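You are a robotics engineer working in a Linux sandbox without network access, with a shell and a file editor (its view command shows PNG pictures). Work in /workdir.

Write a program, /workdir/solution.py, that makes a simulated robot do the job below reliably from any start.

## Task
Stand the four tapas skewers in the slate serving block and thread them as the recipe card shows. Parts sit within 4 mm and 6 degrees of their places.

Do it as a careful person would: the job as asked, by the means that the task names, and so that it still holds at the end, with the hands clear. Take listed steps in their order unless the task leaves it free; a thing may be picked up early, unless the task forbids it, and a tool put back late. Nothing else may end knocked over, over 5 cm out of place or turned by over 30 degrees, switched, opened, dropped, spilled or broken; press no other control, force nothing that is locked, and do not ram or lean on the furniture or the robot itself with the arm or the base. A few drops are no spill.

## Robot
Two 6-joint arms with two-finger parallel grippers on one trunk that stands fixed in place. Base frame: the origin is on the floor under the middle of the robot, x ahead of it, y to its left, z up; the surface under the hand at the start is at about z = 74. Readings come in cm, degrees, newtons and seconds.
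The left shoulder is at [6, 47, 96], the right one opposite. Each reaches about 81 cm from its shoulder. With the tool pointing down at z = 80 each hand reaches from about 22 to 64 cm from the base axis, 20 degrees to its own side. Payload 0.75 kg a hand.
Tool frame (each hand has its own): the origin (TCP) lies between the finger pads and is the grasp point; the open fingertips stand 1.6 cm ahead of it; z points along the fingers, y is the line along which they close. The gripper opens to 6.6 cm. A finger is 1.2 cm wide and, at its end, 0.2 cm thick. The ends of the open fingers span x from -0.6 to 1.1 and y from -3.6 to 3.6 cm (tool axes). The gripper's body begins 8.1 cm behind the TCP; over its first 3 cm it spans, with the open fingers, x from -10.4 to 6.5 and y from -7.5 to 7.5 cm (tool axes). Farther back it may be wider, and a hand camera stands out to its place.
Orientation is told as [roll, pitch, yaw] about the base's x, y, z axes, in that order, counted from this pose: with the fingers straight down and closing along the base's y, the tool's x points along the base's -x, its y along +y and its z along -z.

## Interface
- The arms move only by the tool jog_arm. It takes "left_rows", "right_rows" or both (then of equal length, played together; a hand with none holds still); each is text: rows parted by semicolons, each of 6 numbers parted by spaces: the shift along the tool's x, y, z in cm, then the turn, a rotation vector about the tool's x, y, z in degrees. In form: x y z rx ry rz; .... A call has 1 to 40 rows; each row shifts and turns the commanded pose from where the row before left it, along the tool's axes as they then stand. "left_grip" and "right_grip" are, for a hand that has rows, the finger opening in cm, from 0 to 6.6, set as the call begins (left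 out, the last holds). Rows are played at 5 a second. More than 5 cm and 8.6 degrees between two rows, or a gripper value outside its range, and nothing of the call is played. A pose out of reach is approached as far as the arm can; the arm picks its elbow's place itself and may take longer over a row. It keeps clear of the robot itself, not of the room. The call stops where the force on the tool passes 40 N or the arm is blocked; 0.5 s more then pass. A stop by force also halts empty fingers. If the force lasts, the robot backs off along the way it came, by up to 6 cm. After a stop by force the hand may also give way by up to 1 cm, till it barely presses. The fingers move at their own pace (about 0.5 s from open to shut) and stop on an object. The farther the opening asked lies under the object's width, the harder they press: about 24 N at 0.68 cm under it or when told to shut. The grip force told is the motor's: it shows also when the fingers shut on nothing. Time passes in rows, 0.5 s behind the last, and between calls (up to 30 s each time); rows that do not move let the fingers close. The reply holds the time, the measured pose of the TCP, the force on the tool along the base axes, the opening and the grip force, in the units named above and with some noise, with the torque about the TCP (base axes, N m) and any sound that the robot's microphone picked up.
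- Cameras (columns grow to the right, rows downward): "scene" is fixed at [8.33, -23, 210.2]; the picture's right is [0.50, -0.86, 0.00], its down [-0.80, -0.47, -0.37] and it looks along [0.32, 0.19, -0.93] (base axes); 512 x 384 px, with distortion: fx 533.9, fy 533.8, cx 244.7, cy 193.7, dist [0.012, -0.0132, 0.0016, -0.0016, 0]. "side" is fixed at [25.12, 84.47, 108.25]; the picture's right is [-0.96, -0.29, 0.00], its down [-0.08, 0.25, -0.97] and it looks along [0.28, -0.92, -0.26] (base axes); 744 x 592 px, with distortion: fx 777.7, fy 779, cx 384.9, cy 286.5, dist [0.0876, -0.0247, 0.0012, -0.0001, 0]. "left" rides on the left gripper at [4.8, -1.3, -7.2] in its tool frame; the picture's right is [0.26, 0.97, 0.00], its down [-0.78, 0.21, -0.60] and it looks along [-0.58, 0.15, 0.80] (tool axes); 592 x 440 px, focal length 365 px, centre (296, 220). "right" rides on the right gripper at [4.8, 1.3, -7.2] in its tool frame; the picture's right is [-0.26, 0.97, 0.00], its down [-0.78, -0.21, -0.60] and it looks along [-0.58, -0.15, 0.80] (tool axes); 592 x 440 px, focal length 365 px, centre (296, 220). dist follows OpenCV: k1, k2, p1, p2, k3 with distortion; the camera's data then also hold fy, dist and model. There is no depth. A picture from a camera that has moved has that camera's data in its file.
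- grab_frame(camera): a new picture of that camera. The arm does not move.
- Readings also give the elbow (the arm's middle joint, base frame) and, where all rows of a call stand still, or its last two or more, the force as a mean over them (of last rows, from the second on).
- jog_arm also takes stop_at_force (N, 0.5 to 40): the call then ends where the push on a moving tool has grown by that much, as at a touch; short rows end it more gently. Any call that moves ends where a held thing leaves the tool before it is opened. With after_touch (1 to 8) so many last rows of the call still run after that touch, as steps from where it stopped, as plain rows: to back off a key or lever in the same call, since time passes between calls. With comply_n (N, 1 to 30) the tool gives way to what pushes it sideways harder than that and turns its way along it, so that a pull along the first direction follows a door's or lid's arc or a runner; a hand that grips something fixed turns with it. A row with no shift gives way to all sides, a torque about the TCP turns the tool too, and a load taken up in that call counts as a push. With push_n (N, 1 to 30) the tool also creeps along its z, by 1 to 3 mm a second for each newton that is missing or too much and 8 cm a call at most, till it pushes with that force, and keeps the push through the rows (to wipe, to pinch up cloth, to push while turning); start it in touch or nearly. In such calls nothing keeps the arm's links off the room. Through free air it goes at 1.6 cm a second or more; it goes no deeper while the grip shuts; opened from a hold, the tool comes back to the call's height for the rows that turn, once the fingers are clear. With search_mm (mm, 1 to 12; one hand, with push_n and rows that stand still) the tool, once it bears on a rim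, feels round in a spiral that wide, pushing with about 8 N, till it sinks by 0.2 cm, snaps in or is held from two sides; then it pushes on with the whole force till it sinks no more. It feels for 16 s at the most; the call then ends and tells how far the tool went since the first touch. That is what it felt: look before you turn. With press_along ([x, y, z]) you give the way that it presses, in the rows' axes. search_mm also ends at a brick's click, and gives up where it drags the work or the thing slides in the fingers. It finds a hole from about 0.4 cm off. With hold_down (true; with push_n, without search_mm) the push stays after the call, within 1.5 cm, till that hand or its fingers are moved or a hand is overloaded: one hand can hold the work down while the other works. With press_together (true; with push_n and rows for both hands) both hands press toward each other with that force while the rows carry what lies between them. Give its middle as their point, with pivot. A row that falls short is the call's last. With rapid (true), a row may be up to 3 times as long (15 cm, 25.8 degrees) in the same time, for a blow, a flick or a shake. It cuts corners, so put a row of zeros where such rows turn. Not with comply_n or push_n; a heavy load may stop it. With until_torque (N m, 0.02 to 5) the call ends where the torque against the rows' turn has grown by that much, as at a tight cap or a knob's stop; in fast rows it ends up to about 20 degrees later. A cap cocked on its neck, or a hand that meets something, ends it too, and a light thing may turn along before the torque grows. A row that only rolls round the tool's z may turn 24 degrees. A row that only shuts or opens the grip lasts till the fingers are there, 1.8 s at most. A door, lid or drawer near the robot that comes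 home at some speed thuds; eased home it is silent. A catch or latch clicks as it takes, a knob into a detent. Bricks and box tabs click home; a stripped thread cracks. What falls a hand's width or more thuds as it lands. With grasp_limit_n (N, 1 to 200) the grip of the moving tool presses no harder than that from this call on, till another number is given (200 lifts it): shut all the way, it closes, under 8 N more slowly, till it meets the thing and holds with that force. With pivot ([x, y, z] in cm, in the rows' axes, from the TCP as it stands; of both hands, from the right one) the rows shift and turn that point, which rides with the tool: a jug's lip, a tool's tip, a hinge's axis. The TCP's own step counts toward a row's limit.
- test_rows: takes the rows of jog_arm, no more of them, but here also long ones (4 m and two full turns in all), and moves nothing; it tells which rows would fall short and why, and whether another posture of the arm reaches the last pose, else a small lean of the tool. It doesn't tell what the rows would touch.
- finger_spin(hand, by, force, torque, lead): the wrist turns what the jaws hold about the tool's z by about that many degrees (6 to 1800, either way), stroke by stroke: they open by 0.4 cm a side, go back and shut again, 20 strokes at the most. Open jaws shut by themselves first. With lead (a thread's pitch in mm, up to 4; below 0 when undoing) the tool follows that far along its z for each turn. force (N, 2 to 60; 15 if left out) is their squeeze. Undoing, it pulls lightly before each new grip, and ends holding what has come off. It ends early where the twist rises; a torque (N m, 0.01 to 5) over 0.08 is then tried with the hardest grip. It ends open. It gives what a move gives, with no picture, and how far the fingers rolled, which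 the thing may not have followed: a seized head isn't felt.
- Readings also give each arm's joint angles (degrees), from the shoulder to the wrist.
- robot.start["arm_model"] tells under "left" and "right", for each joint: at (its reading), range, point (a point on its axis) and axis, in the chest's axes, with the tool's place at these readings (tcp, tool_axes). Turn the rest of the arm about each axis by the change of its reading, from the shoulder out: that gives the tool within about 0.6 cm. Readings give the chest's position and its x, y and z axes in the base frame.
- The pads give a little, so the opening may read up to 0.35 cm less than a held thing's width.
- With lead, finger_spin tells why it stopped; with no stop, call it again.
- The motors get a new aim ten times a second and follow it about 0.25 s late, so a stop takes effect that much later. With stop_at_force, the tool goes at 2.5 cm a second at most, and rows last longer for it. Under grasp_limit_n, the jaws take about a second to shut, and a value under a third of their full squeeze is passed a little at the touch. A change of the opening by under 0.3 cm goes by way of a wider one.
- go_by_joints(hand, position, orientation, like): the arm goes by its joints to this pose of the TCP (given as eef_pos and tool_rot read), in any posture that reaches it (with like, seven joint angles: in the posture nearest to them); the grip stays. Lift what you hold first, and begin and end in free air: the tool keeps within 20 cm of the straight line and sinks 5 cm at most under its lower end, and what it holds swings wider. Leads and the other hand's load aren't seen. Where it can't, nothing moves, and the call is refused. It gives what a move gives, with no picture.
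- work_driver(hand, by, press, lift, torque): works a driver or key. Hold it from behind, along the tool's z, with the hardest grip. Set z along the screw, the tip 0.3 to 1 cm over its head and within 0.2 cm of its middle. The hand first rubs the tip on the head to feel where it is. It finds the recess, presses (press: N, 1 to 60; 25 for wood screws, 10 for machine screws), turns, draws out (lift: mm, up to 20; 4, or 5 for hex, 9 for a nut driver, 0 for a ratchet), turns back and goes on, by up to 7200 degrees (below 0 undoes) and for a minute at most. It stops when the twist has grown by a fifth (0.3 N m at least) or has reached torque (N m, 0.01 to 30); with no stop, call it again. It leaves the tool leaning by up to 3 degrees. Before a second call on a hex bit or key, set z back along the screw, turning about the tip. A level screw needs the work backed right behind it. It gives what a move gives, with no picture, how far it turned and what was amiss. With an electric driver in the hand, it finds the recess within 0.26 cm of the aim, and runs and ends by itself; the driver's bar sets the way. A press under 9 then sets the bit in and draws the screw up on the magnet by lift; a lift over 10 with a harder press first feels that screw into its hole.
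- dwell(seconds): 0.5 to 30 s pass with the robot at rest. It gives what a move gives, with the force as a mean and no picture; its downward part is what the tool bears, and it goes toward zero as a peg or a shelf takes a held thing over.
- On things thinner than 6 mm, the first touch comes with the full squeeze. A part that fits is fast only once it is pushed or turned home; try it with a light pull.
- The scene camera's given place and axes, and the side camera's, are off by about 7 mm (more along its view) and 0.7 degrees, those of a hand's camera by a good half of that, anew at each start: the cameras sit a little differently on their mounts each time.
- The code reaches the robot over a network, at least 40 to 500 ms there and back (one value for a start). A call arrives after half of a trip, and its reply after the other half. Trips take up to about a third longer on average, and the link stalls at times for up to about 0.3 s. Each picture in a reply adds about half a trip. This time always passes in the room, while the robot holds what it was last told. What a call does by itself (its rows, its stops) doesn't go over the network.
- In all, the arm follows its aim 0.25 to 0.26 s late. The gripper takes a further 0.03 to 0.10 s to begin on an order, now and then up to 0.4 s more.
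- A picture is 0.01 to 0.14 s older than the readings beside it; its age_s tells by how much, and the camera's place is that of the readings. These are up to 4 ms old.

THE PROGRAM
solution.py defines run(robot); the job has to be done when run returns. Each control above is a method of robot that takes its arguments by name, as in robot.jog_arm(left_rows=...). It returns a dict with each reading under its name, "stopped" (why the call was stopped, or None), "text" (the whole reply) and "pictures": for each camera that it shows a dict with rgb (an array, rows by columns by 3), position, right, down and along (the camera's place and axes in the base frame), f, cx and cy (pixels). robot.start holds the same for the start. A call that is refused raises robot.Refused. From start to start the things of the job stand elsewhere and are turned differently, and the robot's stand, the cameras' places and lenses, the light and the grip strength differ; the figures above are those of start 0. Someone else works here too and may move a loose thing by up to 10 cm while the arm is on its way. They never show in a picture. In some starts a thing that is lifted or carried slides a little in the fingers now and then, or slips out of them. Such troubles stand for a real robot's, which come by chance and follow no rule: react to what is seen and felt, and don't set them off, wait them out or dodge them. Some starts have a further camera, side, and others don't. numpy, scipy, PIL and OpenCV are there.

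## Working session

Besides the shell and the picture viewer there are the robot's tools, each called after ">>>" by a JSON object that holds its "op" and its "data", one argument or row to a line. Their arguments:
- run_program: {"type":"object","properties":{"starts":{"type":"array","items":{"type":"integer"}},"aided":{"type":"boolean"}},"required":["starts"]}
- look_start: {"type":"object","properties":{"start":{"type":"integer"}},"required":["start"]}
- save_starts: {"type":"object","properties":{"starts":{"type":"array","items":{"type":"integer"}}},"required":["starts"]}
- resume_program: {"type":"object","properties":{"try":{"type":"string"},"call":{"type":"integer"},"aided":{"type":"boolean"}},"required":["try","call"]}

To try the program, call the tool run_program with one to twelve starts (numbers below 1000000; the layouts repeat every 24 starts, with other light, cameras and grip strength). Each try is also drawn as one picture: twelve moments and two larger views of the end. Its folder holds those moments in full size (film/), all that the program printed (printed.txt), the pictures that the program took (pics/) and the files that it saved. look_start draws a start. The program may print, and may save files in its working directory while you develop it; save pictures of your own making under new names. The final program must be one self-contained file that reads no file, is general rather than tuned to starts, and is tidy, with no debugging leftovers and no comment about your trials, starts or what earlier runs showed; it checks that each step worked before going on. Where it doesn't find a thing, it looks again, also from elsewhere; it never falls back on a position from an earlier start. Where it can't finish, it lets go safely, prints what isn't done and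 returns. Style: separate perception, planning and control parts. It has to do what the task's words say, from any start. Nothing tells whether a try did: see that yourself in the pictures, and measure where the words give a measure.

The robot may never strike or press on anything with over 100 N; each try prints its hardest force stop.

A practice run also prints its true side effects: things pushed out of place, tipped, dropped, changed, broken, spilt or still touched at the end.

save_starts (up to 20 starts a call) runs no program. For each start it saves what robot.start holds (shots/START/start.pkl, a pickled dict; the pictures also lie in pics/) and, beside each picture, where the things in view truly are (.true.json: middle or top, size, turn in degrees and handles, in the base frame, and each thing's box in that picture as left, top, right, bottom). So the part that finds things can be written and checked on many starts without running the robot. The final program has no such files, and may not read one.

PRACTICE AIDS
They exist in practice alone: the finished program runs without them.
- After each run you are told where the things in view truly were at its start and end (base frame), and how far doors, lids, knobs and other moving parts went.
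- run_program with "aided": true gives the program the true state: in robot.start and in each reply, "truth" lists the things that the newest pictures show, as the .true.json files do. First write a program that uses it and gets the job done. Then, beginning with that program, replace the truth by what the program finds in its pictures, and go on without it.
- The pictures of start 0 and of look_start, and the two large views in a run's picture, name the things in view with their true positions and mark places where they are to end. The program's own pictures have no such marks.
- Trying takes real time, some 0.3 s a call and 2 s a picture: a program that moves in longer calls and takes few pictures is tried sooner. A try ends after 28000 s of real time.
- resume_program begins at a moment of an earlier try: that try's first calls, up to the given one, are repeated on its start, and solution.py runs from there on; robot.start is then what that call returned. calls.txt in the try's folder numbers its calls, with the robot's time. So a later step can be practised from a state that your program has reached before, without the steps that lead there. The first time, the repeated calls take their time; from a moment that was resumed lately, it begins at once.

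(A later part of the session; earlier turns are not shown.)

```bash
cd /workdir; for s in 72 73 76 77 81; do echo "--- $s"; awk '/===/{p=($0~/skewer/ && $0!~/=== right skewer .* h-?[0-9]+$/)} p && (/===/ || /enter/ || /hole/ || /Rethink/ || /seated/)' runs/021_start$s/notes.txt | cut -c1-150 | head -48; done
```

```text
--- 72
75 === right skewer [ 51.65 -17.4   77.83] t0 h0 -> 1 cost 12.7 lean 55 drop 0.0 open 3.0
80  seated 0.94 skewer [-0.04  0.16  0.11] t0.2  2 
80  seated 0.94 skewer [-0.   -0.    0.01] t0.2  2 
94  hole [-0.    0.02  0.14] 3
105  enter False 12,15/0.64 3,10/0.56 2,-10/0.54 -7,4/0.54 -1,-5/0.78 -1,-5/0.79 4,9/0.75 2,-28/0.77 -1,-25/0.64 -10,-6/-0.02 [-0.5, 1.3, 5.0] p23 r41
112  hole [-0.01 -0.03  0.25] 3
118  enter False -10,23/0.42 6,6/0.80 -15,13/0.26 2,3/0.57 2,-3/-0.21 [-3.0, -1.5, 3.4] p23 r41
125  hole [0.01 0.05 0.12] 3
129  enter False -5,20/0.75 -3,-0/0.73 4,-2/-0.04 [-5.2, -5.0, 6.1] p26 r36
136  hole [0.02 0.04 0.13] 3
143  enter True -23,1/0.72 -8,-5/0.98 7,8/1.22 -3,16/1.05 2,3/1.24 1,-10/-0.47 [-2.6, -1.2, 4.7] p14 r20
149  seated 0.93 skewer [-0.02  0.03  0.15] t0.9  1 
149 === right skewer [ 47.43 -17.1   77.84] t1 h0 -> 2 cost 7.4 lean 45 drop 0.0 open 3.0
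153  seated 0.94 skewer [-0.03 -0.01 -0.02] t0.4  2 
153  seated 0.95 skewer [-0.  0. -0.] t0.4  2 
168  hole [-0.08 -0.02  0.08] 3
177  enter True 5,-7/0.98 -17,-8/0.73 -2,-10/1.01 7,-11/1.12 -4,6/1.04 -4,11/1.03 0,3/0.86 7,7/-0.52 [0.9, -0.5, 2.0] p24 r-11
183  seated 0.92 skewer [-0.01  0.02 -0.01] t0.3  1 
183 === right skewer [ 55.86 -17.7   77.83] t0 h0 -> 3 cost 5.6 lean 40 drop 0.0 open 3.0
188  seated 0.93 skewer [-0.06  0.07  0.1 ] t0.3  2 
188  seated 0.93 skewer [-0.   -0.02  0.02] t0.3  2 
196 !!! Rethink
213 === right skewer [ 29.23 -19.91  74.71] t89 h59 -> 3 cost 5.1 lean 40 drop 0.0 open 3.5
232  hole [-0.02 -0.01  0.13] 3
243  enter True 23,-1/1.12 7,-24/1.04 -10,-4/0.77 1,13/0.71 -1,-13/0.74 10,6/0.79 -18,-4/0.71 0,14/0.71 -1,14/0.71 5,-4/-0.49 [0.7, -0.1, 1.6] p34 r-6
249  seated 0.95 skewer [ 0.09 -0.03  0.14] t0.5  1 
249 === left skewer [ 42.45 -16.89  77.89] t0 h0 -> 0 cost 8.4 lean 45 drop 0.0 open 3.0
254  seated 0.92 skewer [ 0.18 -0.06  0.03] t0.2  2 
254  seated 0.93 skewer [ 0. -0.  0.] t0.4  2 
268  hole [ 0.03 -0.09  0.04] 3
275  enter True -21,-26/1.36 17,-6/1.65 -19,-18/1.70 7,9/1.62 -1,-4/1.68 8,2/-0.62 [0.0, -0.7, 2.7] p59 r-55
281  seated 0.93 skewer [ 0.04 -0.04  0.06] t0.6  1 
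--- 73
76 === right skewer [ 53.93 -22.07  77.82] t0 h0 -> 0 cost 8.1 lean 45 drop 0.0 open 3.0
81  seated 0.93 skewer [0.03 0.04 0.06] t0.4  2 
81  seated 0.93 skewer [-0. -0.  0.] t0.4  2 
95  hole [ 0.04 -0.01  0.09] 3
101  enter False -9,8/0.90 -0,9/1.10 2,10/1.11 3,1/0.99 11,-3/0.09 [-0.9, -0.7, 5.7] p23 r2
108  hole [0.08 0.   0.07] 3
114  enter False 7,7/1.14 -7,-15/1.03 -0,-8/1.13 0,0/1.16 19,2/0.08 [-0.9, -0.4, 6.1] p24 r2
121  hole [ 0.04 -0.06  0.09] 3
130  enter False 11,19/1.50 2,13/1.37 -9,-10/1.40 7,23/1.59 6,-21/1.59 -7,-21/1.36 2,3/1.65 19,7/0.07 [-7.3, -4.3, 7.6] p25 r3
137  hole [ 0.05 -0.04  0.08] 3
148  enter False 10,-2/0.33 -27,-20/0.10 7,-5/0.58 -5,-2/0.45 20,7/0.73 2,6/0.35 -13,-10/0.11 -9,5/0.21 19,-4/0.62 17,-11/-0.28 [-0.8, -0.5, 0.8] p25 
155  hole [ 0.05 -0.02  0.09] 3
166  enter True -13,9/0.93 8,9/1.23 -20,-11/0.90 -2,-17/1.25 -1,-9/1.27 -0,-5/1.31 7,3/1.15 -12,5/1.00 -13,-2/1.05 6,-15/-0.69 [-1.9, -2.8, 1.5] p29 r
172  seated 0.94 skewer [ 0.12 -0.01  0.11] t0.4  1 
172 === right skewer [ 58.14 -22.12  77.84] t0 h0 -> 1 cost 3.8 lean 30 drop 0.0 open 3.0
176  seated 0.94 skewer [0.16 0.08 0.01] t0.4  2 
176  seated 0.94 skewer [ 0.    0.01 -0.01] t0.5  2 
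190  hole [ 0.07 -0.02  0.08] 3
193  enter False 3,2/0.47 12,3/0.01 [-3.5, -2.9, 5.6] p37 r2
200  hole [ 0.06 -0.05  0.09] 3
206  enter True 14,-15/1.12 -4,-13/1.01 8,-18/1.06 -1,4/0.85 3,-4/-0.56 [-1.5, -1.9, 1.9] p39 r2
212  seated 0.93 skewer [ 0.03 -0.12  0.08] t1.2  1 
212 === right skewer [ 45.51 -21.98  77.85] t0 h0 -> 2 cost 3.1 lean 25 drop 0.0 open 3.0
216  seated 0.95 skewer [-0.23 -0.02  0.02] t0.2  2 
216  seated 0.94 skewer [-0. -0.  0.] t0.2  2 
230  hole [ 0.05 -0.05  0.08] 3
241  enter True 9,18/0.82 -12,10/0.80 -11,8/0.81 -11,-10/0.81 10,-7/0.92 8,6/0.94 5,-10/0.90 5,-13/0.90 -13,0/0.84 2,4/-0.89 [-0.8, -1.2, 2.1] p37 r-0
249  hole [ 0.05 -0.02  0.08] 3
253  enter True -8,-18/0.74 2,-4/0.80 9,-3/-0.73 [0.9, 0.7, 2.1] p41 r6
259  seated 0.86 skewer [ 0.05 -0.02  0.04] t0.3  1 
259 === right skewer [ 49.72 -22.03  77.83] t0 h0 -> 3 cost 3.0 lean 25 drop 0.0 open 3.0
263  seated 0.95 skewer [-0.27 -0.08 -0.  ] t0.2  2 
263  seated 0.96 skewer [-0.01  0.    0.  ] t0.3  2 
277  hole [ 0.02 -0.07  0.07] 3
280  enter True 2,-4/0.74 13,-1/-0.62 [0.1, 0.6, 2.6] p37 r-25
286  seated 0.94 skewer [ 0.11 -0.07  0.08] t0.8  1 
--- 76
77 === right skewer [ 46.5  -17.16  77.79] t0 h0 -> 1 cost 7.4 lean 45 drop 0.0 open 3.0
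82  seated 0.93 skewer [0.05 0.09 0.  ] t0.5  2 
82  seated 0.93 skewer [ 0.  0. -0.] t0.8  2 
96  hole [0.05 0.06 0.  ] 3
107  enter False -4,-4/0.66 24,5/1.17 -6,-0/0.81 -9,6/0.92 8,3/1.23 7,11/1.25 4,-7/1.28 0,19/1.25 6,5/1.31 13,11/0.05 [-5.0, -4.3, 6.0] p27 r-9
114  hole [-0.01  0.05 -0.  ] 3
120  enter False -2,-16/0.71 -1,-19/0.89 4,-11/1.10 3,1/1.12 21,8/0.09 [-0.5, -0.9, 4.7] p30 r31
127  hole [ 0.04  0.01 -0.  ] 3
138  enter False 13,12/0.96 -1,10/0.79 -5,7/0.81 20,8/1.05 2,9/0.80 -18,-15/0.64 -1,6/0.93 9,-0/1.04 -4,1/1.08 4,-0/0.04 [-1.4, -1.0, 7.1] p26 r-12
145  hole [-0.    0.04  0.01] 3
156  enter True -31,-18/0.70 19,-50/1.51 -17,13/1.18 9,2/1.63 16,7/1.71 -12,-7/1.47 16,-10/1.72 6,1/1.66 5,2/1.65 11,-1/-0.41 [2.9, 1.9, 2.9] p29 r33
164  hole [-0.    0.03  0.01] 3
175  enter True -27,-13/0.34 24,-16/0.79 -1,-15/0.40 -6,2/0.47 1,8/0.87 2,7/0.83 -8,5/0.70 2,-10/1.01 -13,3/0.98 2,-15/-0.73 [-2.0, -2.7, 2.2] p39 r9
182  seated 0.92 skewer [ 0.05 -0.01  0.04] t0.2  1 
182 === right skewer [ 42.42 -16.08  77.87] t0 h0 -> 2 cost 4.6 lean 30 drop 0.0 open 3.0
186  seated 0.93 skewer [-0.04  0.09 -0.05] t0.5  2 
186  seated 0.92 skewer [ 0.  0. -0.] t0.6  2 
200  hole [ 0.01  0.05 -0.02] 3
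211  enter True -9,-4/-0.30 6,-9/0.84 -20,-2/-0.10 5,-6/0.29 -24,-7/-0.05 1,6/0.29 -12,7/0.10 3,-5/0.24 -13,-7/-0.06 -11,-12/-0.82 [-0.3, 0.2, 2.1] p2
213 !!! Rethink
213 === right skewer [ 42.35 -15.98  77.82] t1 h0 -> 3 cost 1.2 lean 32 drop 0.0 open 1.2
219  hole [ 0.   -0.02 -0.02] 3
230  enter True -32,15/0.15 24,12/0.32 -17,11/0.04 11,-8/0.32 -9,-10/0.00 7,-12/0.26 -12,-0/0.02 5,-2/0.26 -19,-3/0.08 -0,-1/-0.33 [2.2, 2.2, 4.4] p42
236  seated 0.96 skewer [ 0.1   0.07 -0.06] t0.9  1 
236 === right skewer [ 50.53 -18.28  77.85] t0 h0 -> 2 cost 5.0 lean 35 drop 0.0 open 3.0
240  seated 0.92 skewer [-0.19  0.1  -0.07] t0.1  2 
240  seated 0.90 skewer [ 0.01 -0.01 -0.01] t0.1  2 
254  hole [-0.04 -0.02  0.02] 3
258  enter True -2,-9/0.30 -1,3/-0.08 18,-4/-0.75 [0.9, 0.7, 3.6] p35 r-28
264  seated 0.95 skewer [ 0.09 -0.   -0.  ] t0.5  1 
264 === left skewer [ 38.36 -14.99  77.83] t0 h0 -> 0 cost 4.3 lean 35 drop 0.0 open 3.0
269  seated 0.94 skewer [-0.06  0.47 -0.07] t0.4  2 
269  seated 0.94 skewer [-0.  0. -0.] t0.4  2 
283  hole [-0.02 -0.02  0.07] 3
290  enter True 11,32/0.63 -14,-27/0.66 13,-18/0.84 9,4/0.81 -2,4/0.81 10,5/-0.62 [2.6, -1.5, 1.4] p75 r-41
296  seated 0.86 skewer [0.01 0.04 0.04] t0.8  1 
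--- 77
93 === right skewer [ 58.16 -14.46  77.85] t0 h0 -> 0 cost 9.5 lean 50 drop 0.0 open 3.0
97  seated 0.91 skewer [ 0.03  0.05 -0.03] t0.1  2 
97  seated 0.92 skewer [ 0.  0. -0.] t0.1  2 
111  hole [ 0.07 -0.07 -0.05] 3
121  enter False -4,9/0.63 -6,5/0.72 4,15/0.93 7,17/0.91 0,-5/0.77 -4,-39/0.73 9,-15/0.89 -1,-3/0.58 11,-14/0.07 [-0.3, 0.3, 3.4] p23 r-35
128  hole [ 0.04 -0.02 -0.06] 3
138  enter False -9,29/0.56 17,-7/1.08 -16,-5/0.22 6,6/0.56 -14,-9/0.32 -11,-7/0.09 2,-6/0.62 1,-1/0.23 18,0/0.00 [-4.6, -4.4, 3.9] p19 r19
145  hole [-0.04 -0.07 -0.02] 3
149  enter False 14,-16/0.49 -2,-4/0.15 0,-3/-0.08 [-0.8, -1.0, 1.5] p19 r20
156  hole [ 0.04 -0.02 -0.02] 3
167  enter True 4,-12/0.92 -9,8/0.71 -4,13/0.97 11,4/1.11 -10,-12/0.84 -5,-7/0.91 -3,-7/0.94 9,3/1.08 8,3/1.05 12,-1/-0.62 [-2.9, -2.6, 3.1] p19 r18
173  seated 0.92 skewer [ 0.03 -0.06  0.02] t0.5  1 
173 === right skewer [ 49.87 -15.76  77.85] t0 h0 -> 1 cost 5.2 lean 35 drop 0.0 open 3.0
177  seated 0.94 skewer [-0.2   0.02 -0.01] t0.4  2 
177  seated 0.94 skewer [-0.  0. -0.] t0.4  2 
191  hole [ 0.   -0.03 -0.05] 3
202  enter False -9,-9/0.82 -8,2/0.85 24,15/1.60 -31,12/1.03 8,7/1.38 9,-5/1.34 -9,-11/1.09 -3,-10/1.14 2,-7/1.12 18,-3/-0.07 [-2.1, -1.6, 8.0] p33 r-
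209  hole [ 0.01 -0.03 -0.06] 3
212  enter False -3,-1/0.56 7,-2/-0.28 [0.1, 0.3, 0.8] p31 r-3
219  hole [ 0.01 -0.05 -0.05] 3
230  enter False 9,-16/0.74 -25,-19/0.52 4,-13/0.94 -14,-3/0.66 7,-1/0.99 -8,-2/0.94 6,-1/1.06 -6,-2/0.91 29,2/1.25 53,5/0.02 [-0.5, -1.7, 9.2] p36 r-
237  hole [ 0.01 -0.03 -0.06] 3
244  enter True 14,26/0.91 -16,-8/0.65 2,-13/0.75 2,-6/0.75 0,-1/0.75 22,-2/-0.76 [-2.4, -1.4, 2.6] p35 r10
250  seated 0.93 skewer [-0.05 -0.12  0.02] t0.5  1 
250 === right skewer [ 54.01 -15.1   77.83] t0 h0 -> 2 cost 3.5 lean 25 drop 0.0 open 3.0
254  seated 0.95 skewer [-0.1   0.12  0.01] t0.1  2 
254  seated 0.95 skewer [ 0.    0.01 -0.01] t0.1  2 
268  hole [-0.    0.   -0.06] 3
274  enter True -3,-16/0.50 10,-17/0.53 -25,3/0.46 -2,-0/0.63 -4,-6/-0.49 [-3.2, -1.7, 2.8] p51 r13
281  seated 0.90 skewer [-0.01 -0.04 -0.01] t0.6  1 
281 === right skewer [ 45.71 -16.38  77.84] t0 h0 -> 3 cost 3.0 lean 25 drop 0.0 open 3.0
285  seated 0.95 skewer [-0.58  0.23 -0.02] t0.4  2 
285  seated 0.95 skewer [-0.  0.  0.] t0.2  2 
299  hole [-0.02 -0.08  0.01] 3
310  enter True -5,1/0.76 -1,7/0.81 4,-4/0.86 -2,-6/0.85 3,-7/1.08 11,3/1.11 -6,2/1.07 21,1/1.12 -4,-3/0.98 7,-3/-0.62 [-2.4, -2.1, 2.8] p39 r-14
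316  seated 0.95 skewer [-0.03 -0.13  0.01] t0.8  1 
--- 81
75 === right skewer [ 69.47 -22.91  77.79] t0 h0 -> 3 cost 11.0 lean 46 drop 0.0 open 2.2
80  seated 0.92 skewer [-0.01  0.01 -0.1 ] t0.2  2 
80  seated 0.93 skewer [ 0.    0.   -0.01] t0.3  2 
95  hole [ 0.   -0.03 -0.03] 3
106  enter False 27,12/0.86 5,-11/0.69 -7,-7/0.61 -8,-4/0.62 -8,2/0.64 9,-3/0.85 3,9/0.78 -8,-8/0.72 10,11/0.90 14,1/-0.04 [-4.8, -5.7, 8.3] p29 r-34
113  hole [-0.02 -0.01 -0.02] 3
124  enter True 3,7/0.94 -13,-41/0.79 15,-8/1.02 6,26/0.88 -2,5/0.89 -7,2/0.86 -6,-15/0.84 9,-1/0.95 6,-7/0.97 2,2/-0.81 [-2.1, -1.8, 2.8] p28 r-35
130  seated 0.94 skewer [-0.03  0.03 -0.05] t0.2  1 
130 === right skewer [ 65.3  -23.28  77.81] t0 h0 -> 2 cost 6.5 lean 40 drop 0.0 open 3.0
135  seated 0.93 skewer [ 0.36 -0.18 -0.11] t0.2  2 
135  seated 0.94 skewer [ 0.01  0.01 -0.01] t0.2  2 
150  hole [-0.02 -0.04 -0.02] 3
161  enter False -0,10/0.81 -3,10/0.76 -4,11/0.76 -6,-1/0.79 -7,2/0.79 -2,-12/0.83 -1,-13/0.86 10,-4/0.95 12,4/1.00 13,-1/-0.08 [-4.4, -5.8, 10.0] p32
168  hole [-0.02 -0.02 -0.02] 3
173  enter False 1,-13/0.73 -6,-11/0.66 3,-3/0.74 12,-2/0.05 [-3.5, -5.5, 6.9] p29 r-39
180  hole [-0.02 -0.02 -0.02] 3
186  enter False -7,-15/0.83 -4,-12/0.84 -1,-7/0.87 0,1/0.90 12,8/0.04 [-2.4, -4.0, 7.5] p41 r-40
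193  hole [-0.   -0.03 -0.04] 3
198  enter True 9,12/0.98 -18,-12/0.76 2,2/0.91 9,8/-0.50 [0.3, 1.2, 2.5] p31 r-36
204  seated 0.94 skewer [-0.01 -0.01 -0.05] t0.3  1 
204 === right skewer [ 56.92 -24.05  77.83] t0 h0 -> 1 cost 2.5 lean 25 drop 0.0 open 3.0
208  seated 0.91 skewer [ 0.6  -0.05 -0.02] t0.7  2 
208  seated 0.94 skewer [ 0.01  0.   -0.01] t0.0  2 
222  hole [0.04 0.04 0.04] 3
225  enter True -4,-2/1.01 5,4/-0.59 [1.0, 1.2, 2.9] p44 r4
231  seated 0.94 skewer [-0.02  0.03  0.03] t0.1  1 
231 === right skewer [ 61.11 -23.67  77.78] t0 h0 -> 0 cost 2.7 lean 25 drop 0.0 open 3.0
235  seated 0.73 skewer [ 0.49 -0.17 -0.01] t4.5  2 
235  seated 0.95 skewer [ 0.  0. -0.] t0.2  2 
249  hole [-0.01  0.01  0.02] 3
258  enter True 4,-3/0.58 -5,7/0.55 8,-3/0.62 8,-4/0.61 -2,-8/0.58 -3,-4/0.60 -2,-3/0.63 9,2/-0.54 [1.3, 1.0, 1.3] p38 r8
264  seated 0.92 skewer [-0.04  0.02 -0.01] t0.4  1 
```

```bash
cd /workdir; ls; ls src keep; wc -l src/*.py solution.py; cp -r src keep/src_021
```

```text
dev
keep
pics
py
runs
shots
solution.py
src
start0
tools
view
keep:
src_017
src_020

src:
10_geometry.py
20_models.py
30_views.py
32_fitting.py
35_calibration.py
36_close.py
38_finding.py
39_table.py
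40_room.py
42_looks.py
45_grasps.py
47_plan.py
50_arm.py
60_job.py
   212 src/10_geometry.py
   162 src/20_models.py
   201 src/30_views.py
    95 src/32_fitting.py
   141 src/35_calibration.py
    81 src/36_close.py
   325 src/38_finding.py
   129 src/39_table.py
   138 src/40_room.py
    94 src/42_looks.py
   146 src/45_grasps.py
   189 src/47_plan.py
   158 src/50_arm.py
   531 src/60_job.py
  2701 solution.py
  5303 total
```

```bash
cd /workdir; cat src/50_arm.py
```

```text
# =============================================================================
# Control: one arm
# =============================================================================

GRIP_FORCE = 20.0


class Setback(Exception):
    """A step did not go as planned; the things have to be looked at again."""


class Rethink(Exception):
    """A thing lies or sits otherwise than a move was planned for; the move has to be planned anew."""


class Arm:
    """Moves an arm to true tool poses, leading each joint by what it sags and what its friction holds back."""

    SAG = np.radians([0.0, 1.5, 0.75, 0.0, 0.1, 0.0])
    FRICTION = np.radians([0.2, 0.2, 0.5, 0.15, 0.3, 0.22])
    LOADED_FRICTION = np.radians([0.0, 0.85, 0.05, 0.0, 0.0, 0.0])
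    SLACK, CREEPING_SLACK = np.radians(0.04), np.radians([0.03, 0.1, 0.08, 0.08, 0.08, 0.08])

    def __init__(self, robot, hand):
        self.robot, self.hand = robot, hand
        self.read(robot.start)
        mount = inverse(forward(hand, self.joints)) @ camera_pose(robot.start["pictures"][hand])
        self.calibration = Calibration(hand, mount, View(robot.start["pictures"][hand]))
        self.load, self.way_out, self.parked = None, None, False
        self.sense = np.zeros(6)
        self.surplus = np.zeros((2, 6))
        self.command = self.joints - self.lag(self.joints, self.sense)

    def read(self, reply):
        self.joints = backward(self.hand, pose_from_reading(reply[self.hand + "_eef_pos"], reply[self.hand + "_tool_rot"]))
        self.opening = min(reply[self.hand + "_grip_width"], WIDEST)

    def call(self, control, **arguments):
        try:
            reply = control(**arguments)
        except self.robot.Refused as refusal:
            raise Setback(f"the {self.hand} arm refused a move: {refusal}") from refusal
        self.read(reply)
        self.parked = False
        if reply["stopped"]:
            self.command = self.joints - self.lag(self.joints, self.sense)
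            raise Setback(f"the {self.hand} arm was stopped: {reply['stopped']}")

    @property
    def tool(self):
        return self.calibration.tool(self.joints)

    def lag(self, joints, sense):
        """By how much joints rest beyond their commands, after moving in a sense from -1 to 1."""
        load = gravity_load(self.hand, joints)
        learnt = 0.5 * ((1 - sense) * self.surplus[0] + (1 + sense) * self.surplus[1])
        return self.SAG * load - (self.FRICTION + self.LOADED_FRICTION * np.abs(load)) * sense + learnt

    def jump(self, tool):
        """Goes to a pose in free air by the robot's own way, which also ties the command to a known pose."""
        joints = self.calibration.joints_for(tool)
        asked = forward(self.hand, joints)
        self.sense = np.sign(joints - self.joints)
        self.call(self.robot.go_by_joints, hand=self.hand, position=place(asked).tolist(),
                  orientation=reading_angles(asked).tolist())
        self.command = joints

    def rows_to(self, commands):
        """The rows of jog_arm that lead through joint commands, none of them too long."""
        rows = []
        for command in commands:
            distance, angle = gap(forward(self.hand, self.command), forward(self.hand, command))
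            count = int(max(distance / 4.6, angle / np.radians(7.8))) + 1
            poses = forward(self.hand, np.linspace(self.command, command, count + 1))
            steps = twist_of(inverse(poses[:-1]) @ poses[1:])
            rows += [[*step[3:], *np.degrees(step[:3])] for step in steps]
            self.command = command
        return rows

    def play(self, rows, **options):
        for first in range(0, len(rows), 40):
            text = "; ".join(" ".join(f"{value:.5f}" for value in row) for row in rows[first:first + 40])
            self.call(self.robot.jog_arm, **{self.hand + "_rows": text}, **options)

    def follow(self, path, rest=2, free=True, slack=SLACK, **options):
        """Passes through joint readings, one a row. In free air, what is left over at the end is learnt."""
        commands, before = [], self.joints
        for joints in path:
            self.sense = np.clip(self.sense + (joints - before) / slack, -1.0, 1.0)
            commands.append(joints - self.lag(joints, self.sense))
            before = joints
        self.play(self.rows_to(commands) + [[0.0] * 6] * rest, **options)
        distance, angle = gap(forward(self.hand, self.joints), forward(self.hand, path[-1]))
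        if distance > 3.5 or angle > np.radians(7.0):
            self.command = self.joints - self.lag(self.joints, self.sense)
            raise Setback(f"the {self.hand} arm fell short of its way")
        if free:
            share = np.array([1 - self.sense, 1 + self.sense]) / (1 + self.sense**2)
            self.surplus = np.clip(self.surplus + share * (self.joints - path[-1]), -0.015, 0.015)

    def travel(self, path, **options):
        """Follows a finely spaced route at travelling speed, starting and ending gently."""
        count = len(path)
        rows = int(count / 3.0) + 3
        progress = np.cumsum(np.minimum(np.minimum(np.arange(1, rows + 1), np.arange(rows, 0, -1)), 3.0))
        self.follow(path[np.maximum(np.round(progress / progress[-1] * count).astype(int) - 1, 0)], **options)

    def glide(self, tool, step=1.0, **options):
        self.follow(straight(self.calibration, self.tool, tool, step), **options)

    def locate(self, point, joints=None):
        """Where a point of the tool is, or would be at other joint readings."""
        return carry(self.calibration.tool(self.joints if joints is None else joints), point[None])[0]

    def creep(self, joints, free=True):
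        """Goes a short way, with the joints that need not move resting in the middle of their friction."""
        rows = 1 + int(gap(self.tool, self.calibration.tool(joints))[0] / 0.5)
        self.sense = np.zeros(6)
        self.follow(np.linspace(self.joints, joints, rows + 1)[1:], free=free, slack=self.CREEPING_SLACK)

    def sink(self, point, height, free=True):
        """Takes a point of the tool to a height by the shoulder alone, whose arc is steep and does not waver."""
        self.creep(sinking(self.calibration, self.joints, point, height), free)

    def aim(self, point, target):
        """Sets the other joints so that sinking will take a point of the tool to a target, keeping above it."""
        for _ in range(8):
            if np.linalg.norm(self.locate(point, sinking(self.calibration, self.joints, point, target[2])) - target) < 0.05:
                return
            joints = creeping(self.calibration, self.joints, point, target)
            joints[1] = min(self.joints[1], sinking(self.calibration, joints, point, target[2] + 0.45)[1])
            self.creep(joints)

    def fingers_at(self, opening):
        return {self.hand + "_grip": float(np.clip(opening, 0.0, WIDEST))}

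    def wait(self, rows, **options):
        self.play([[0.0] * 6] * rows, **options)

    def grip(self, opening=0.0):
        self.wait(7, grasp_limit_n=GRIP_FORCE, **self.fingers_at(opening))

    def release(self, width):
        self.load = None
        self.wait(4, **self.fingers_at(width + RELEASE + 0.1))

    def holds_load(self):
        return self.load is not None and abs(self.opening - pressed_width(self.load)) < 0.5

    def carrying(self, pose, height=0.0):
        """The tool pose that has the load at a height above a pose."""
        return shifted(pose @ inverse(self.load.pose), height * UP)

    def look(self):
        picture = self.robot.grab_frame(camera=self.hand)["pictures"][self.hand]
        return self.calibration.view(picture, self.joints, self.opening)
```

```bash
cd /workdir; cat src/60_job.py
```

```text
# =============================================================================
# Control: moving about and looking
# =============================================================================

PARKED = {"left": frame((25.0, 42.0, 104.0), TOOL_DOWN), "right": frame((25.0, -42.0, 104.0), TOOL_DOWN)}
OVER_ALL, ABOVE_SKEWERS = 95.0, 87.5


class Workplace:
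    """The two arms and the table, with the means to get about and to keep the table's state known."""

    def __init__(self, robot):
        self.robot, self.table = robot, None
        self.arms = {hand: Arm(robot, hand) for hand in HANDS}
        self.calibrations = {hand: arm.calibration for hand, arm in self.arms.items()}
        self.random = np.random.default_rng(0)

    def other(self, arm):
        return next(other for other in self.arms.values() if other is not arm)

    def travel(self, arm, tool, room, opening=None):
        options = {} if opening is None else arm.fingers_at(opening)
        path = route(arm.calibration, room, arm.tool, tool, opening or arm.opening, arm.load)
        if path is None:
            raise Setback(f"the {arm.hand} arm found no free way")
        arm.way_out = None
        arm.travel(path, **options)
        if arm.load and not arm.holds_load():
            raise Setback(f"the {arm.load.name} slipped out")

    def park(self, arm):
        if not arm.parked:
            self.travel(arm, PARKED[arm.hand], Room(self.table.things()))
            arm.parked = True

    def go(self, arm, tool, room, opening=None):
        self.park(self.other(arm))
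        self.travel(arm, tool, room, opening)

    def look(self, arm):
        view, other = arm.look(), self.other(arm)
        view.screens += arm_bodies(other.hand, other.joints, other.opening)
        return view

    def look_past_load(self, arm):
        view = self.look(arm)
        if arm.load:
            view.screens += Thing(arm.load.name, view.tool @ arm.load.pose).bodies()
        return view

    def look_from_near(self, arm, tool, points, room, apart_from=(), opening=None):
        """A view of some points from a vantage near a tool pose, as a list that is empty if there is none."""
        there = vantage(arm.calibration, room, tool, points, opening or arm.opening, arm.load, apart_from, self.random)
        if there is None:
            return []
        self.go(arm, there, room, opening)
        return [self.look_past_load(arm)]

    def come_looking(self, arm, tool, points, room, count, opening=None):
        """Goes to a tool pose by way of some vantages. Returns their views of some points."""
        views = []
        for _ in range(count):
            eyes = [place(view.pose) for view in views] + [place(tool @ arm.calibration.mount())]
            views += self.look_from_near(arm, tool, points, room, eyes, opening)
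        self.go(arm, tool, room, opening)
        return views

    def tour(self, tools):
        """Views from tool poses high over the table, given by hand."""
        room, views = Room(self.table.things(), ABOVE_SKEWERS), {hand: [] for hand in HANDS}
        for arm in sorted(self.arms.values(), key=lambda arm: arm.parked):
            for tool in in_order(arm.calibration, tools[arm.hand], arm.joints):
                if place(arm.tool)[2] < OVER_ALL - 3.0:
                    self.go(arm, raised(arm.hand, arm.tool, OVER_ALL), Room(self.table.things()))
                if route(arm.calibration, room, arm.tool, tool, WIDEST, arm.load) is not None:
                    self.go(arm, tool, room, None if arm.load else WIDEST)
                    views[arm.hand].append(self.look_past_load(arm))
        return views

    def survey(self, points, views=()):
        """Looks at some points from several sides, beyond what some views show, and updates the table."""
        points = points[~covered(points, self.table.slabs, ("card",), 0.0)]
        wanted = np.full(len(points), 2.5)
        for hand, view in views:
            wanted = np.maximum(wanted - worth(self.calibrations[hand], view.tool[None], points)[0], 0.0)
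        room = Room(self.table.things(), ABOVE_SKEWERS)
        more = self.tour(covering_poses(self.calibrations, room, points, wanted, self.random))
        views = [view for _, view in views] + more["left"] + more["right"]
        if views:
            self.table.update(views)

    def survey_all(self, views=()):
        self.survey(spots_around(np.array([45.0, -5.0, TABLE]), 62.0), views)

    def overview(self):
        """The fixed camera's view, with the arms out of the way."""
        for arm in self.arms.values():
            if not arm.parked:
                arm.jump(raised(arm.hand, arm.tool, 104.0))
                arm.jump(PARKED[arm.hand])
                arm.parked = True
        view = View(self.robot.grab_frame(camera="scene")["pictures"]["scene"])
        view.screens = [body for arm in self.arms.values() for body in arm_bodies(arm.hand, arm.joints, WIDEST)]
        view.wood = table_tone([view])
        return view

    def set_up(self):
        """Finds the block, calibrates both arms on it and finds everything else."""
        for attempt in range(5):
            scene = [self.overview()]
            block = Thing("block", slab_guesses(scene, "block", 3)[attempt // 2])
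            self.table = Table([block] + [Thing(name, pose) for name, count in (("card", 1), ("rack", 1), ("board", 2))
                                          for pose in slab_guesses(scene, name, count)])
            room = Room(self.table.things(), ABOVE_SKEWERS)
            views = self.tour({hand: calibration_poses(self.calibrations[hand], room, block, self.random) for hand in HANDS})
            if min(calibrate(self.calibrations, block, views).values()) > 0.7:
                break
        else:
            raise Setback("the serving block was not found")
        if block.pose[1, 0] > 0.0:
            block.pose = block.pose @ frame(rotation=about(2, np.pi))
        self.survey_all([(hand, view) for hand in HANDS for view in views[hand]])

    def withdraw(self, arm):
        """Takes a hand out of whatever it was doing, and notes if it has lost its load."""
        if arm.parked and not arm.load:
            return
        arm.wait(3)
        if not arm.holds_load():
            width = pressed_width(arm.load) if arm.load else arm.opening
            self.table.held = None if arm.load else self.table.held
            arm.release(max(width, arm.opening))
        if arm.way_out is not None:
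            way_out, arm.way_out = arm.way_out, None
            arm.glide(way_out, 0.7, free=False)
        arm.glide(raised(arm.hand, arm.tool, OVER_ALL), 2.0, free=False)
        arm.jump(arm.tool)

    def take_stock(self, spots):
        """Looks round some spots, and all over the table if something is missing then."""
        for arm in self.arms.values():
            self.withdraw(arm)
        self.survey(np.concatenate([spots_around(spot, 10.0) for spot in spots]))
        for _ in range(2):
            if self.table.missing():
                self.survey_all()


# =============================================================================
# Control: picking things up and putting them in place
# =============================================================================

# Where to aim, try after try, along and across the camera's line of sight, in steps that suit a peg or a bore.
AIMS = np.array([(0.0, 0.0), (0.0, 0.0), (1.0, 0.0), (-1.0, 0.0), (0.0, 1.0), (0.0, -1.0)])
PEG_AIM, BORE_AIM = 0.13, 0.28
CROSSING = 0.85


def skin_points(thing):
    return carry(thing.pose, thing.shape.parts[0].corners[::5])


def shaft_points(skewer):
    return carry(skewer.pose, np.outer([4.0, 6.0, 8.0, SKEWER_TIP], UP))


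class Handling:
    """One move of one thing by one arm."""

    def __init__(self, workplace, move):
        self.workplace, self.table, self.arm = workplace, workplace.table, workplace.arms[move.hand]
        self.thing, self.pick, self.berth, self.way = move.thing, move.pick, move.berth, move.way

    def fetch(self):
        """Goes to the thing, closes in on it by sight, grips it and lifts it."""
        workplace, arm, thing, pick = self.workplace, self.arm, self.thing, self.pick
        hover, planned = backed(pick.tool, BACK_OFF), copy.copy(thing)
        views = workplace.come_looking(arm, hover, skin_points(thing), Room(self.table.things()), 1, pick.opening)
        views.append(workplace.look(arm))
        self.recognise(views, planned)
        arm.way_out = hover
        for distance in (3.0, 0.3):
            arm.glide(backed(following(pick.tool, planned, thing), distance), 0.8, free=distance > 1.0)
            views.append(workplace.look(arm))
            self.track(views)
        arm.glide(following(pick.tool, planned, thing), 0.3, free=False)
        arm.grip()
        arm.load = Thing(thing.name, inverse(arm.tool) @ thing.pose)
        self.table.take(thing)
        if not arm.holds_load():
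            raise Setback(f"the fingers did not get hold of the {thing.name}")
        arm.way_out = shifted(arm.tool, 3.5 * UP)
        arm.glide(arm.way_out, 0.7)
        self.check_grip()

    def recognise(self, views, planned):
        """Makes sure that the thing is there, and lies as the pick was planned for."""
        thing = self.thing
        found = self.table.follow(thing, views, self.table.around(thing))
        if found.merit < LIKELY:
            raise Setback(f"the {thing.name} is not where it was")
        thing.pose = found.thing.pose
        if (gap(thing.pose, planned.pose)[0] > 1.0 or abs(tilt_of(thing.pose) - tilt_of(planned.pose)) > np.radians(14)
                or is_lying(thing) != is_lying(planned)
                or is_lying(thing) and abs(thing.pose[:3, 2] @ planned.pose[:3, 2]) < np.cos(np.radians(20))):
            raise Rethink

    def track(self, views):
        """Refines the thing's pose, having made sure that the newest view still shows it there."""
        thing, bodies = self.thing, self.table.around(self.thing)
        turns = (3.0, 3.0) if is_lying(thing) else (1.0, 3.0 * (thing.name == "manchego"))
        if fit(thing, views[-1:], leeway(*turns, 0.2, 0.1), 0.3, bodies).edges < LIKELY:
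            raise Setback(f"the {thing.name} has moved")
        thing.pose = fit(thing, views, leeway(*turns, 0.3, 0.2), 0.3, bodies).pose

    def check_grip(self):
        """Looks how the load sits in the fingers. Returns the view, and whether the load has slid."""
        arm = self.arm
        if not arm.holds_load():
            raise Setback(f"the {self.thing.name} slipped out")
        view = self.workplace.look(arm)
        found = fit_held(arm.load, view)
        if found.merit < LIKELY:
            raise Setback(f"the {self.thing.name} cannot be made out between the fingers")
        distance, angle = gap(arm.load.pose, found.thing.pose)
        arm.load = found.thing
        view.screens += Thing(arm.load.name, view.tool @ arm.load.pose).bodies()
        return view, distance > 0.35 or angle > np.radians(6.0)

    def deliver(self):
        """Takes the load into its berth, lets go and checks that it sits there."""
        arm = self.arm
        if self.berth.hole is None:
            self.set_down()
        else:
            self.mate()
        self.table.put(self.way.pose, self.berth.hole)
        arm.release(arm.opening)
        arm.glide(arm.way_out, 0.8)
        self.check_seated()

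    def bring_over(self, points, count):
        """Carries the load to where its way into the berth begins. Returns views of some points there."""
        arm, berth = self.arm, self.berth
        for _ in range(3):
            self.way = placings(arm.calibration, self.thing.name, [arm.load.pose], berth)[0]
            if self.way is None:
                raise Rethink
            views = self.workplace.come_looking(arm, arm.carrying(self.way.pose, berth.entry), points, berth.room, count)
            view, slid = self.check_grip()
            if not slid:
                return views + [view]
        raise Setback(f"the {self.thing.name} keeps sliding in the fingers")

    def set_down(self):
        arm = self.arm
        self.bring_over(None, 0)
        arm.way_out = arm.tool
        arm.glide(arm.carrying(self.way.pose, 1.0), 0.6)
        arm.glide(arm.carrying(self.way.pose, 0.1 + self.way.drop), 0.3, free=False)

    def mate(self):
        """Sets a skewer's peg into its hole, or threads a piece on its skewer; after a miss it aims anew."""
        arm, stack = self.arm, self.table.stacks[self.berth.hole]
        for aim in AIMS:
            if stack:
                mouth, middle = self.find_tip(stack[0], self.bring_over(shaft_points(stack[0]), 2))
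            else:
                rim = ring(0.8, -COLLAR_TOP, 6) + place(self.berth.pose)
                mouth = middle = self.find_hole(self.bring_over(rim, 2))
            sight = heading_of(mouth - place(arm.tool @ arm.calibration.mount()))
            offset = about(2, sight)[:, :2] @ aim * (BORE_AIM if stack else PEG_AIM)
            if self.enter(mouth + offset) and not self.check_grip()[1]:
                return self.slide_home(mouth + offset, middle + offset)
            print(f"The {self.thing.name} did not go straight into place; trying again.")
            arm.glide(arm.way_out, 0.6, free=False)
        raise Setback(f"the {self.thing.name} does not go into its place")

    def find_hole(self, views):
        """The middle of the hole's mouth, as the newest views show it."""
        block = self.table.block
        found = fit(block, views, leeway(0.3, 0.5, 0.3, 0.2), 0.5, self.table.around(block), trusting_last(views))
        hole = np.array([[BLOCK_HOLES[self.berth.hole], 0.0, block.shape.half[2]]])
        if found.edges < SLAB_EDGES or np.linalg.norm(carry(found.pose, hole) - carry(block.pose, hole)) > 0.9:
            raise Setback("the block is not where it was")
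        return carry(found.pose, hole)[0]

    def find_tip(self, skewer, views):
        """Where a skewer's tip is, as the newest views show it, and where it would be with the skewer upright."""
        found = fit_standing(skewer, views, self.table.around(skewer), trusting_last(views))
        if found.edges < LIKELY:
            raise Setback("a skewer is not where it was")
        skewer.pose = found.pose
        tip = along_axis(skewer, SKEWER_TIP)
        leans = is_crooked(skewer, self.table.block)
        return tip, carry(righting(skewer, self.table.block), tip[None])[0] if leans else tip

    def pointing(self, spot):
        """The tool pose that has the load turned as in its berth, with its lower end at a spot."""
        return self.arm.carrying(frame(spot - self.thing.shape.corners[:, 2].min() * UP, axes(self.way.pose)))

    def enter(self, mouth):
        """Takes the load's lower end a little way past a mouth or a tip. Returns whether nothing held it up."""
        arm, level = self.arm, self.pointing(mouth)
        end, arm.way_out = carry(inverse(level), mouth[None])[0], shifted(level, ENTRY * UP)
        start = sinking(arm.calibration, arm.calibration.joints_for(level), end, mouth[2] + ENTRY)
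        arm.glide(arm.calibration.tool(start), 0.5)
        arm.sink(end, mouth[2] + 0.8)
        arm.aim(end, mouth - 0.05 * UP)
        arm.sink(end, mouth[2] - CROSSING, free=False)
        return arm.locate(end)[2] < mouth[2] - 0.3

    def slide_home(self, mouth, middle):
        """Takes the load down as far as the hand can follow it, drawing a leaning skewer upright on the way."""
        arm, depth = self.arm, self.berth.entry - ENTRY - self.way.drop - 0.25
        depths = np.linspace(CROSSING, depth, int((depth - CROSSING) / 2.0) + 2)[1:]
        beyond = 0.25 * unit((middle - mouth) * [1.0, 1.0, 0.0])
        arm.way_out = self.pointing(middle + ENTRY * UP)
        for number, down in enumerate(depths):
            tool = self.pointing(middle + beyond * (number == 0) - down * UP)
            arm.glide(tool, 0.4, free=down < depths[-1])
            if place(arm.tool)[2] - place(tool)[2] > 0.5:
                arm.glide(tool, 0.4, free=False)
            if place(arm.tool)[2] - place(tool)[2] > 0.8:
                raise Setback(f"the {self.thing.name} stuck on its way down")

    def check_seated(self):
        """Makes sure, from a second side if need be, that the thing is where it was put."""
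        thing, views = self.thing, []
        check = self.table.follow if self.berth.hole is None else fit_seated
        for least in (SURE, LIKELY):
            views += self.workplace.look_from_near(self.arm, self.arm.tool, skin_points(thing), Room(self.table.things()),
                                                   [place(view.pose) for view in views])
            found = check(thing, views, self.table.around(thing)) if views else Find(0.0, thing)
            if found.merit > least:
                thing.pose = found.thing.pose
                return
        raise Setback(f"the {thing.name} is not seen in its place")


def trusting_last(views):
    """Slack for the cameras of some views, where it is the last one that the hand will move on from."""
    return np.append(np.full(len(views) - 1, 0.05), 0.0)


def set_right(workplace, part):
    """Looks closely at a skewer or a cube in the block and sets it right if it is crooked. Returns whether it was."""
    table, planned = workplace.table, handle_of(part)
    options = pick_options(workplace.calibrations, table.things(), planned)
    hand, pick = min(((hand, pick) for hand in options for pick in options[hand]), key=lambda option: option[1].cost,
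                     default=(None, None))
    if pick is None:
        return False
    arm, hover = workplace.arms[hand], backed(pick.tool, BACK_OFF)
    points = shaft_points(part) if part.name == "skewer" else skin_points(part)
    views = workplace.come_looking(arm, hover, points, Room(table.things()), 2, pick.opening) + [workplace.look(arm)]
    found = fit_seated(part, views, table.around(part))
    if found.merit < LIKELY:
        raise Setback(f"a {part.name} in the block cannot be made out")
    part.pose = found.thing.pose
    if not is_crooked(part, table.block):
        return False
    handle, motion = handle_of(part), righting(part, table.block)
    tool, arm.way_out = following(pick.tool, planned, handle), hover
    for distance, step in ((2.5, 0.8), (1.0, 0.5), (0.0, 0.3)):
        arm.glide(backed(tool, distance), step, free=distance > 0.0)
    held = place(inverse(arm.tool) @ handle.pose) * [1.0, 0.0, 1.0]
    arm.grip(0.1)
    if part.name == "skewer":
        for _ in range(2):
            arm.creep(creeping(arm.calibration, arm.joints, held, place(motion @ handle.pose)))
    else:
        arm.glide(motion @ arm.tool, 0.5, free=False)
    part.pose = motion @ part.pose
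    arm.release(arm.opening + 0.6)
    arm.glide(backed(arm.tool, BACK_OFF), 0.7)
    return True


def lay_down(workplace, arm):
    """Lets go of a load just above a free spot, however it sits in the hand. Returns that spot."""
    table = workplace.table
    tool = laying_down(arm.calibration, table, arm.load, arm.tool)
    if tool is None:
        raise Setback(f"there is no place to put the {arm.load.name} down")
    workplace.go(arm, shifted(tool, 3.0 * UP), Room(table.things()))
    arm.way_out = arm.tool
    arm.glide(tool, 0.5, free=False)
    table.held = None
    arm.release(arm.opening)
    arm.glide(arm.way_out, 0.8)
    return place(tool)


# =============================================================================
# The job
# =============================================================================

# Pictures that leave nothing to reckon with are a setback like any other.
TROUBLES = (Setback, ValueError, IndexError)


class Job:
    """Makes move after move, and looks at things again after each setback, until the block is seen complete."""

    def __init__(self, workplace):
        self.workplace, self.table = workplace, workplace.table
        self.doubts, self.upright = [], []
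        self.idle_rounds = self.troubles_in_hand = 0
        self.rightings = Counter()

    def work(self):
        setbacks = 0
        for _ in range(120):
            try:
                if self.doubts:
                    self.workplace.take_stock(self.doubts)
                self.doubts = []
                if not self.step():
                    return
                self.doubts = []
            except Rethink:
                self.doubts = []
            except TROUBLES as setback:
                print(f"Setback: {setback}.")
                self.doubts = self.doubts or [place(self.table.block.pose)]
                self.troubles_in_hand += self.table.held is not None
                setbacks += 1
                if setbacks > 20:
                    return

    def step(self):
        """Does what needs doing next. Returns whether there may be more to do."""
        table = self.table
        if not table.held:
            self.troubles_in_hand = 0
            for stack in table.stacks:
                if len(stack) > 1 and is_crooked(stack[-1], table.block) and self.set_right(stack[-1]):
                    self.workplace.take_stock(self.doubts)
                    return True
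        return self.advance() if table.open_holes() else not self.finish()

    def set_right(self, part):
        """Has a part set right unless that was tried often enough. Returns whether the part was moved."""
        self.rightings[part] += 1
        self.doubts = [place(part.pose)]
        return self.rightings[part] <= 4 and set_right(self.workplace, part)

    def advance(self):
        """Makes the next move, or looks all over the table if there is none. Returns whether to go on."""
        workplace, table = self.workplace, self.table
        holder = next((arm for arm in workplace.arms.values() if arm.load), None)
        holding = holder and {holder.hand: [Pick(0.0, holder.tool, holder.load.pose, holder.opening)]}
        move = next_move(workplace.calibrations, table, holding) if self.troubles_in_hand < 2 else None
        if move is None and holder:
            workplace.take_stock([lay_down(workplace, holder)])
        elif move is None:
            self.idle_rounds += 1
            if self.idle_rounds > 3:
                return False
            workplace.survey_all()
        else:
            self.make(move)
        return True

    def make(self, move):
        handling = Handling(self.workplace, move)
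        try:
            if not self.table.held:
                self.doubts = [place(move.thing.pose)]
                handling.fetch()
            self.doubts = [place(move.berth.pose)]
            self.upright = []
            handling.deliver()
        except Setback:
            move.thing.failed_picks.append(move.pick.tool)
            raise

    def finish(self):
        """Looks the block over and straightens what is crooked. Returns whether all was in order."""
        table = self.table
        self.workplace.take_stock([along_axis(stack[0], 4.0) for stack in table.stacks])
        if table.open_holes():
            return False
        moved = False
        for stack in table.stacks:
            if stack[0] not in self.upright:
                if self.set_right(stack[0]):
                    moved = True
                else:
                    self.upright.append(stack[0])
        return not moved and not any(self.set_right(part) for stack in table.stacks for part in stack[1:]
                                     if is_crooked(part, table.block))


def clear_away(workplace):
    """Puts down what a hand still holds and takes both hands out of the way."""
    for _ in range(3):
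        try:
            for arm in workplace.arms.values():
                workplace.withdraw(arm)
                if arm.load:
                    lay_down(workplace, arm)
            for arm in workplace.arms.values():
                workplace.park(arm)
            return
        except TROUBLES as setback:
            print(f"Setback while clearing away: {setback}.")
    print("NOT DONE: the hands are not clear.")


def report(table):
    for hole in range(len(BLOCK_HOLES)):
        stack = table.stacks[hole] if table else []
        faults = ([f"it lacks the {layer[hole]}" for layer in RECIPE[len(stack):]]
                  + [f"the {part.name} is crooked" for part in stack if is_crooked(part, table.block)])
        print(f"Hole {hole + 1}: " + (f"NOT DONE, {', '.join(faults)}." if faults else "done."))


def run(robot):
    workplace = Workplace(robot)
    try:
        workplace.set_up()
        Job(workplace).work()
    except TROUBLES as setback:
        print(f"Giving up: {setback}.")
    if workplace.table:
        clear_away(workplace)
    report(workplace.table)
```

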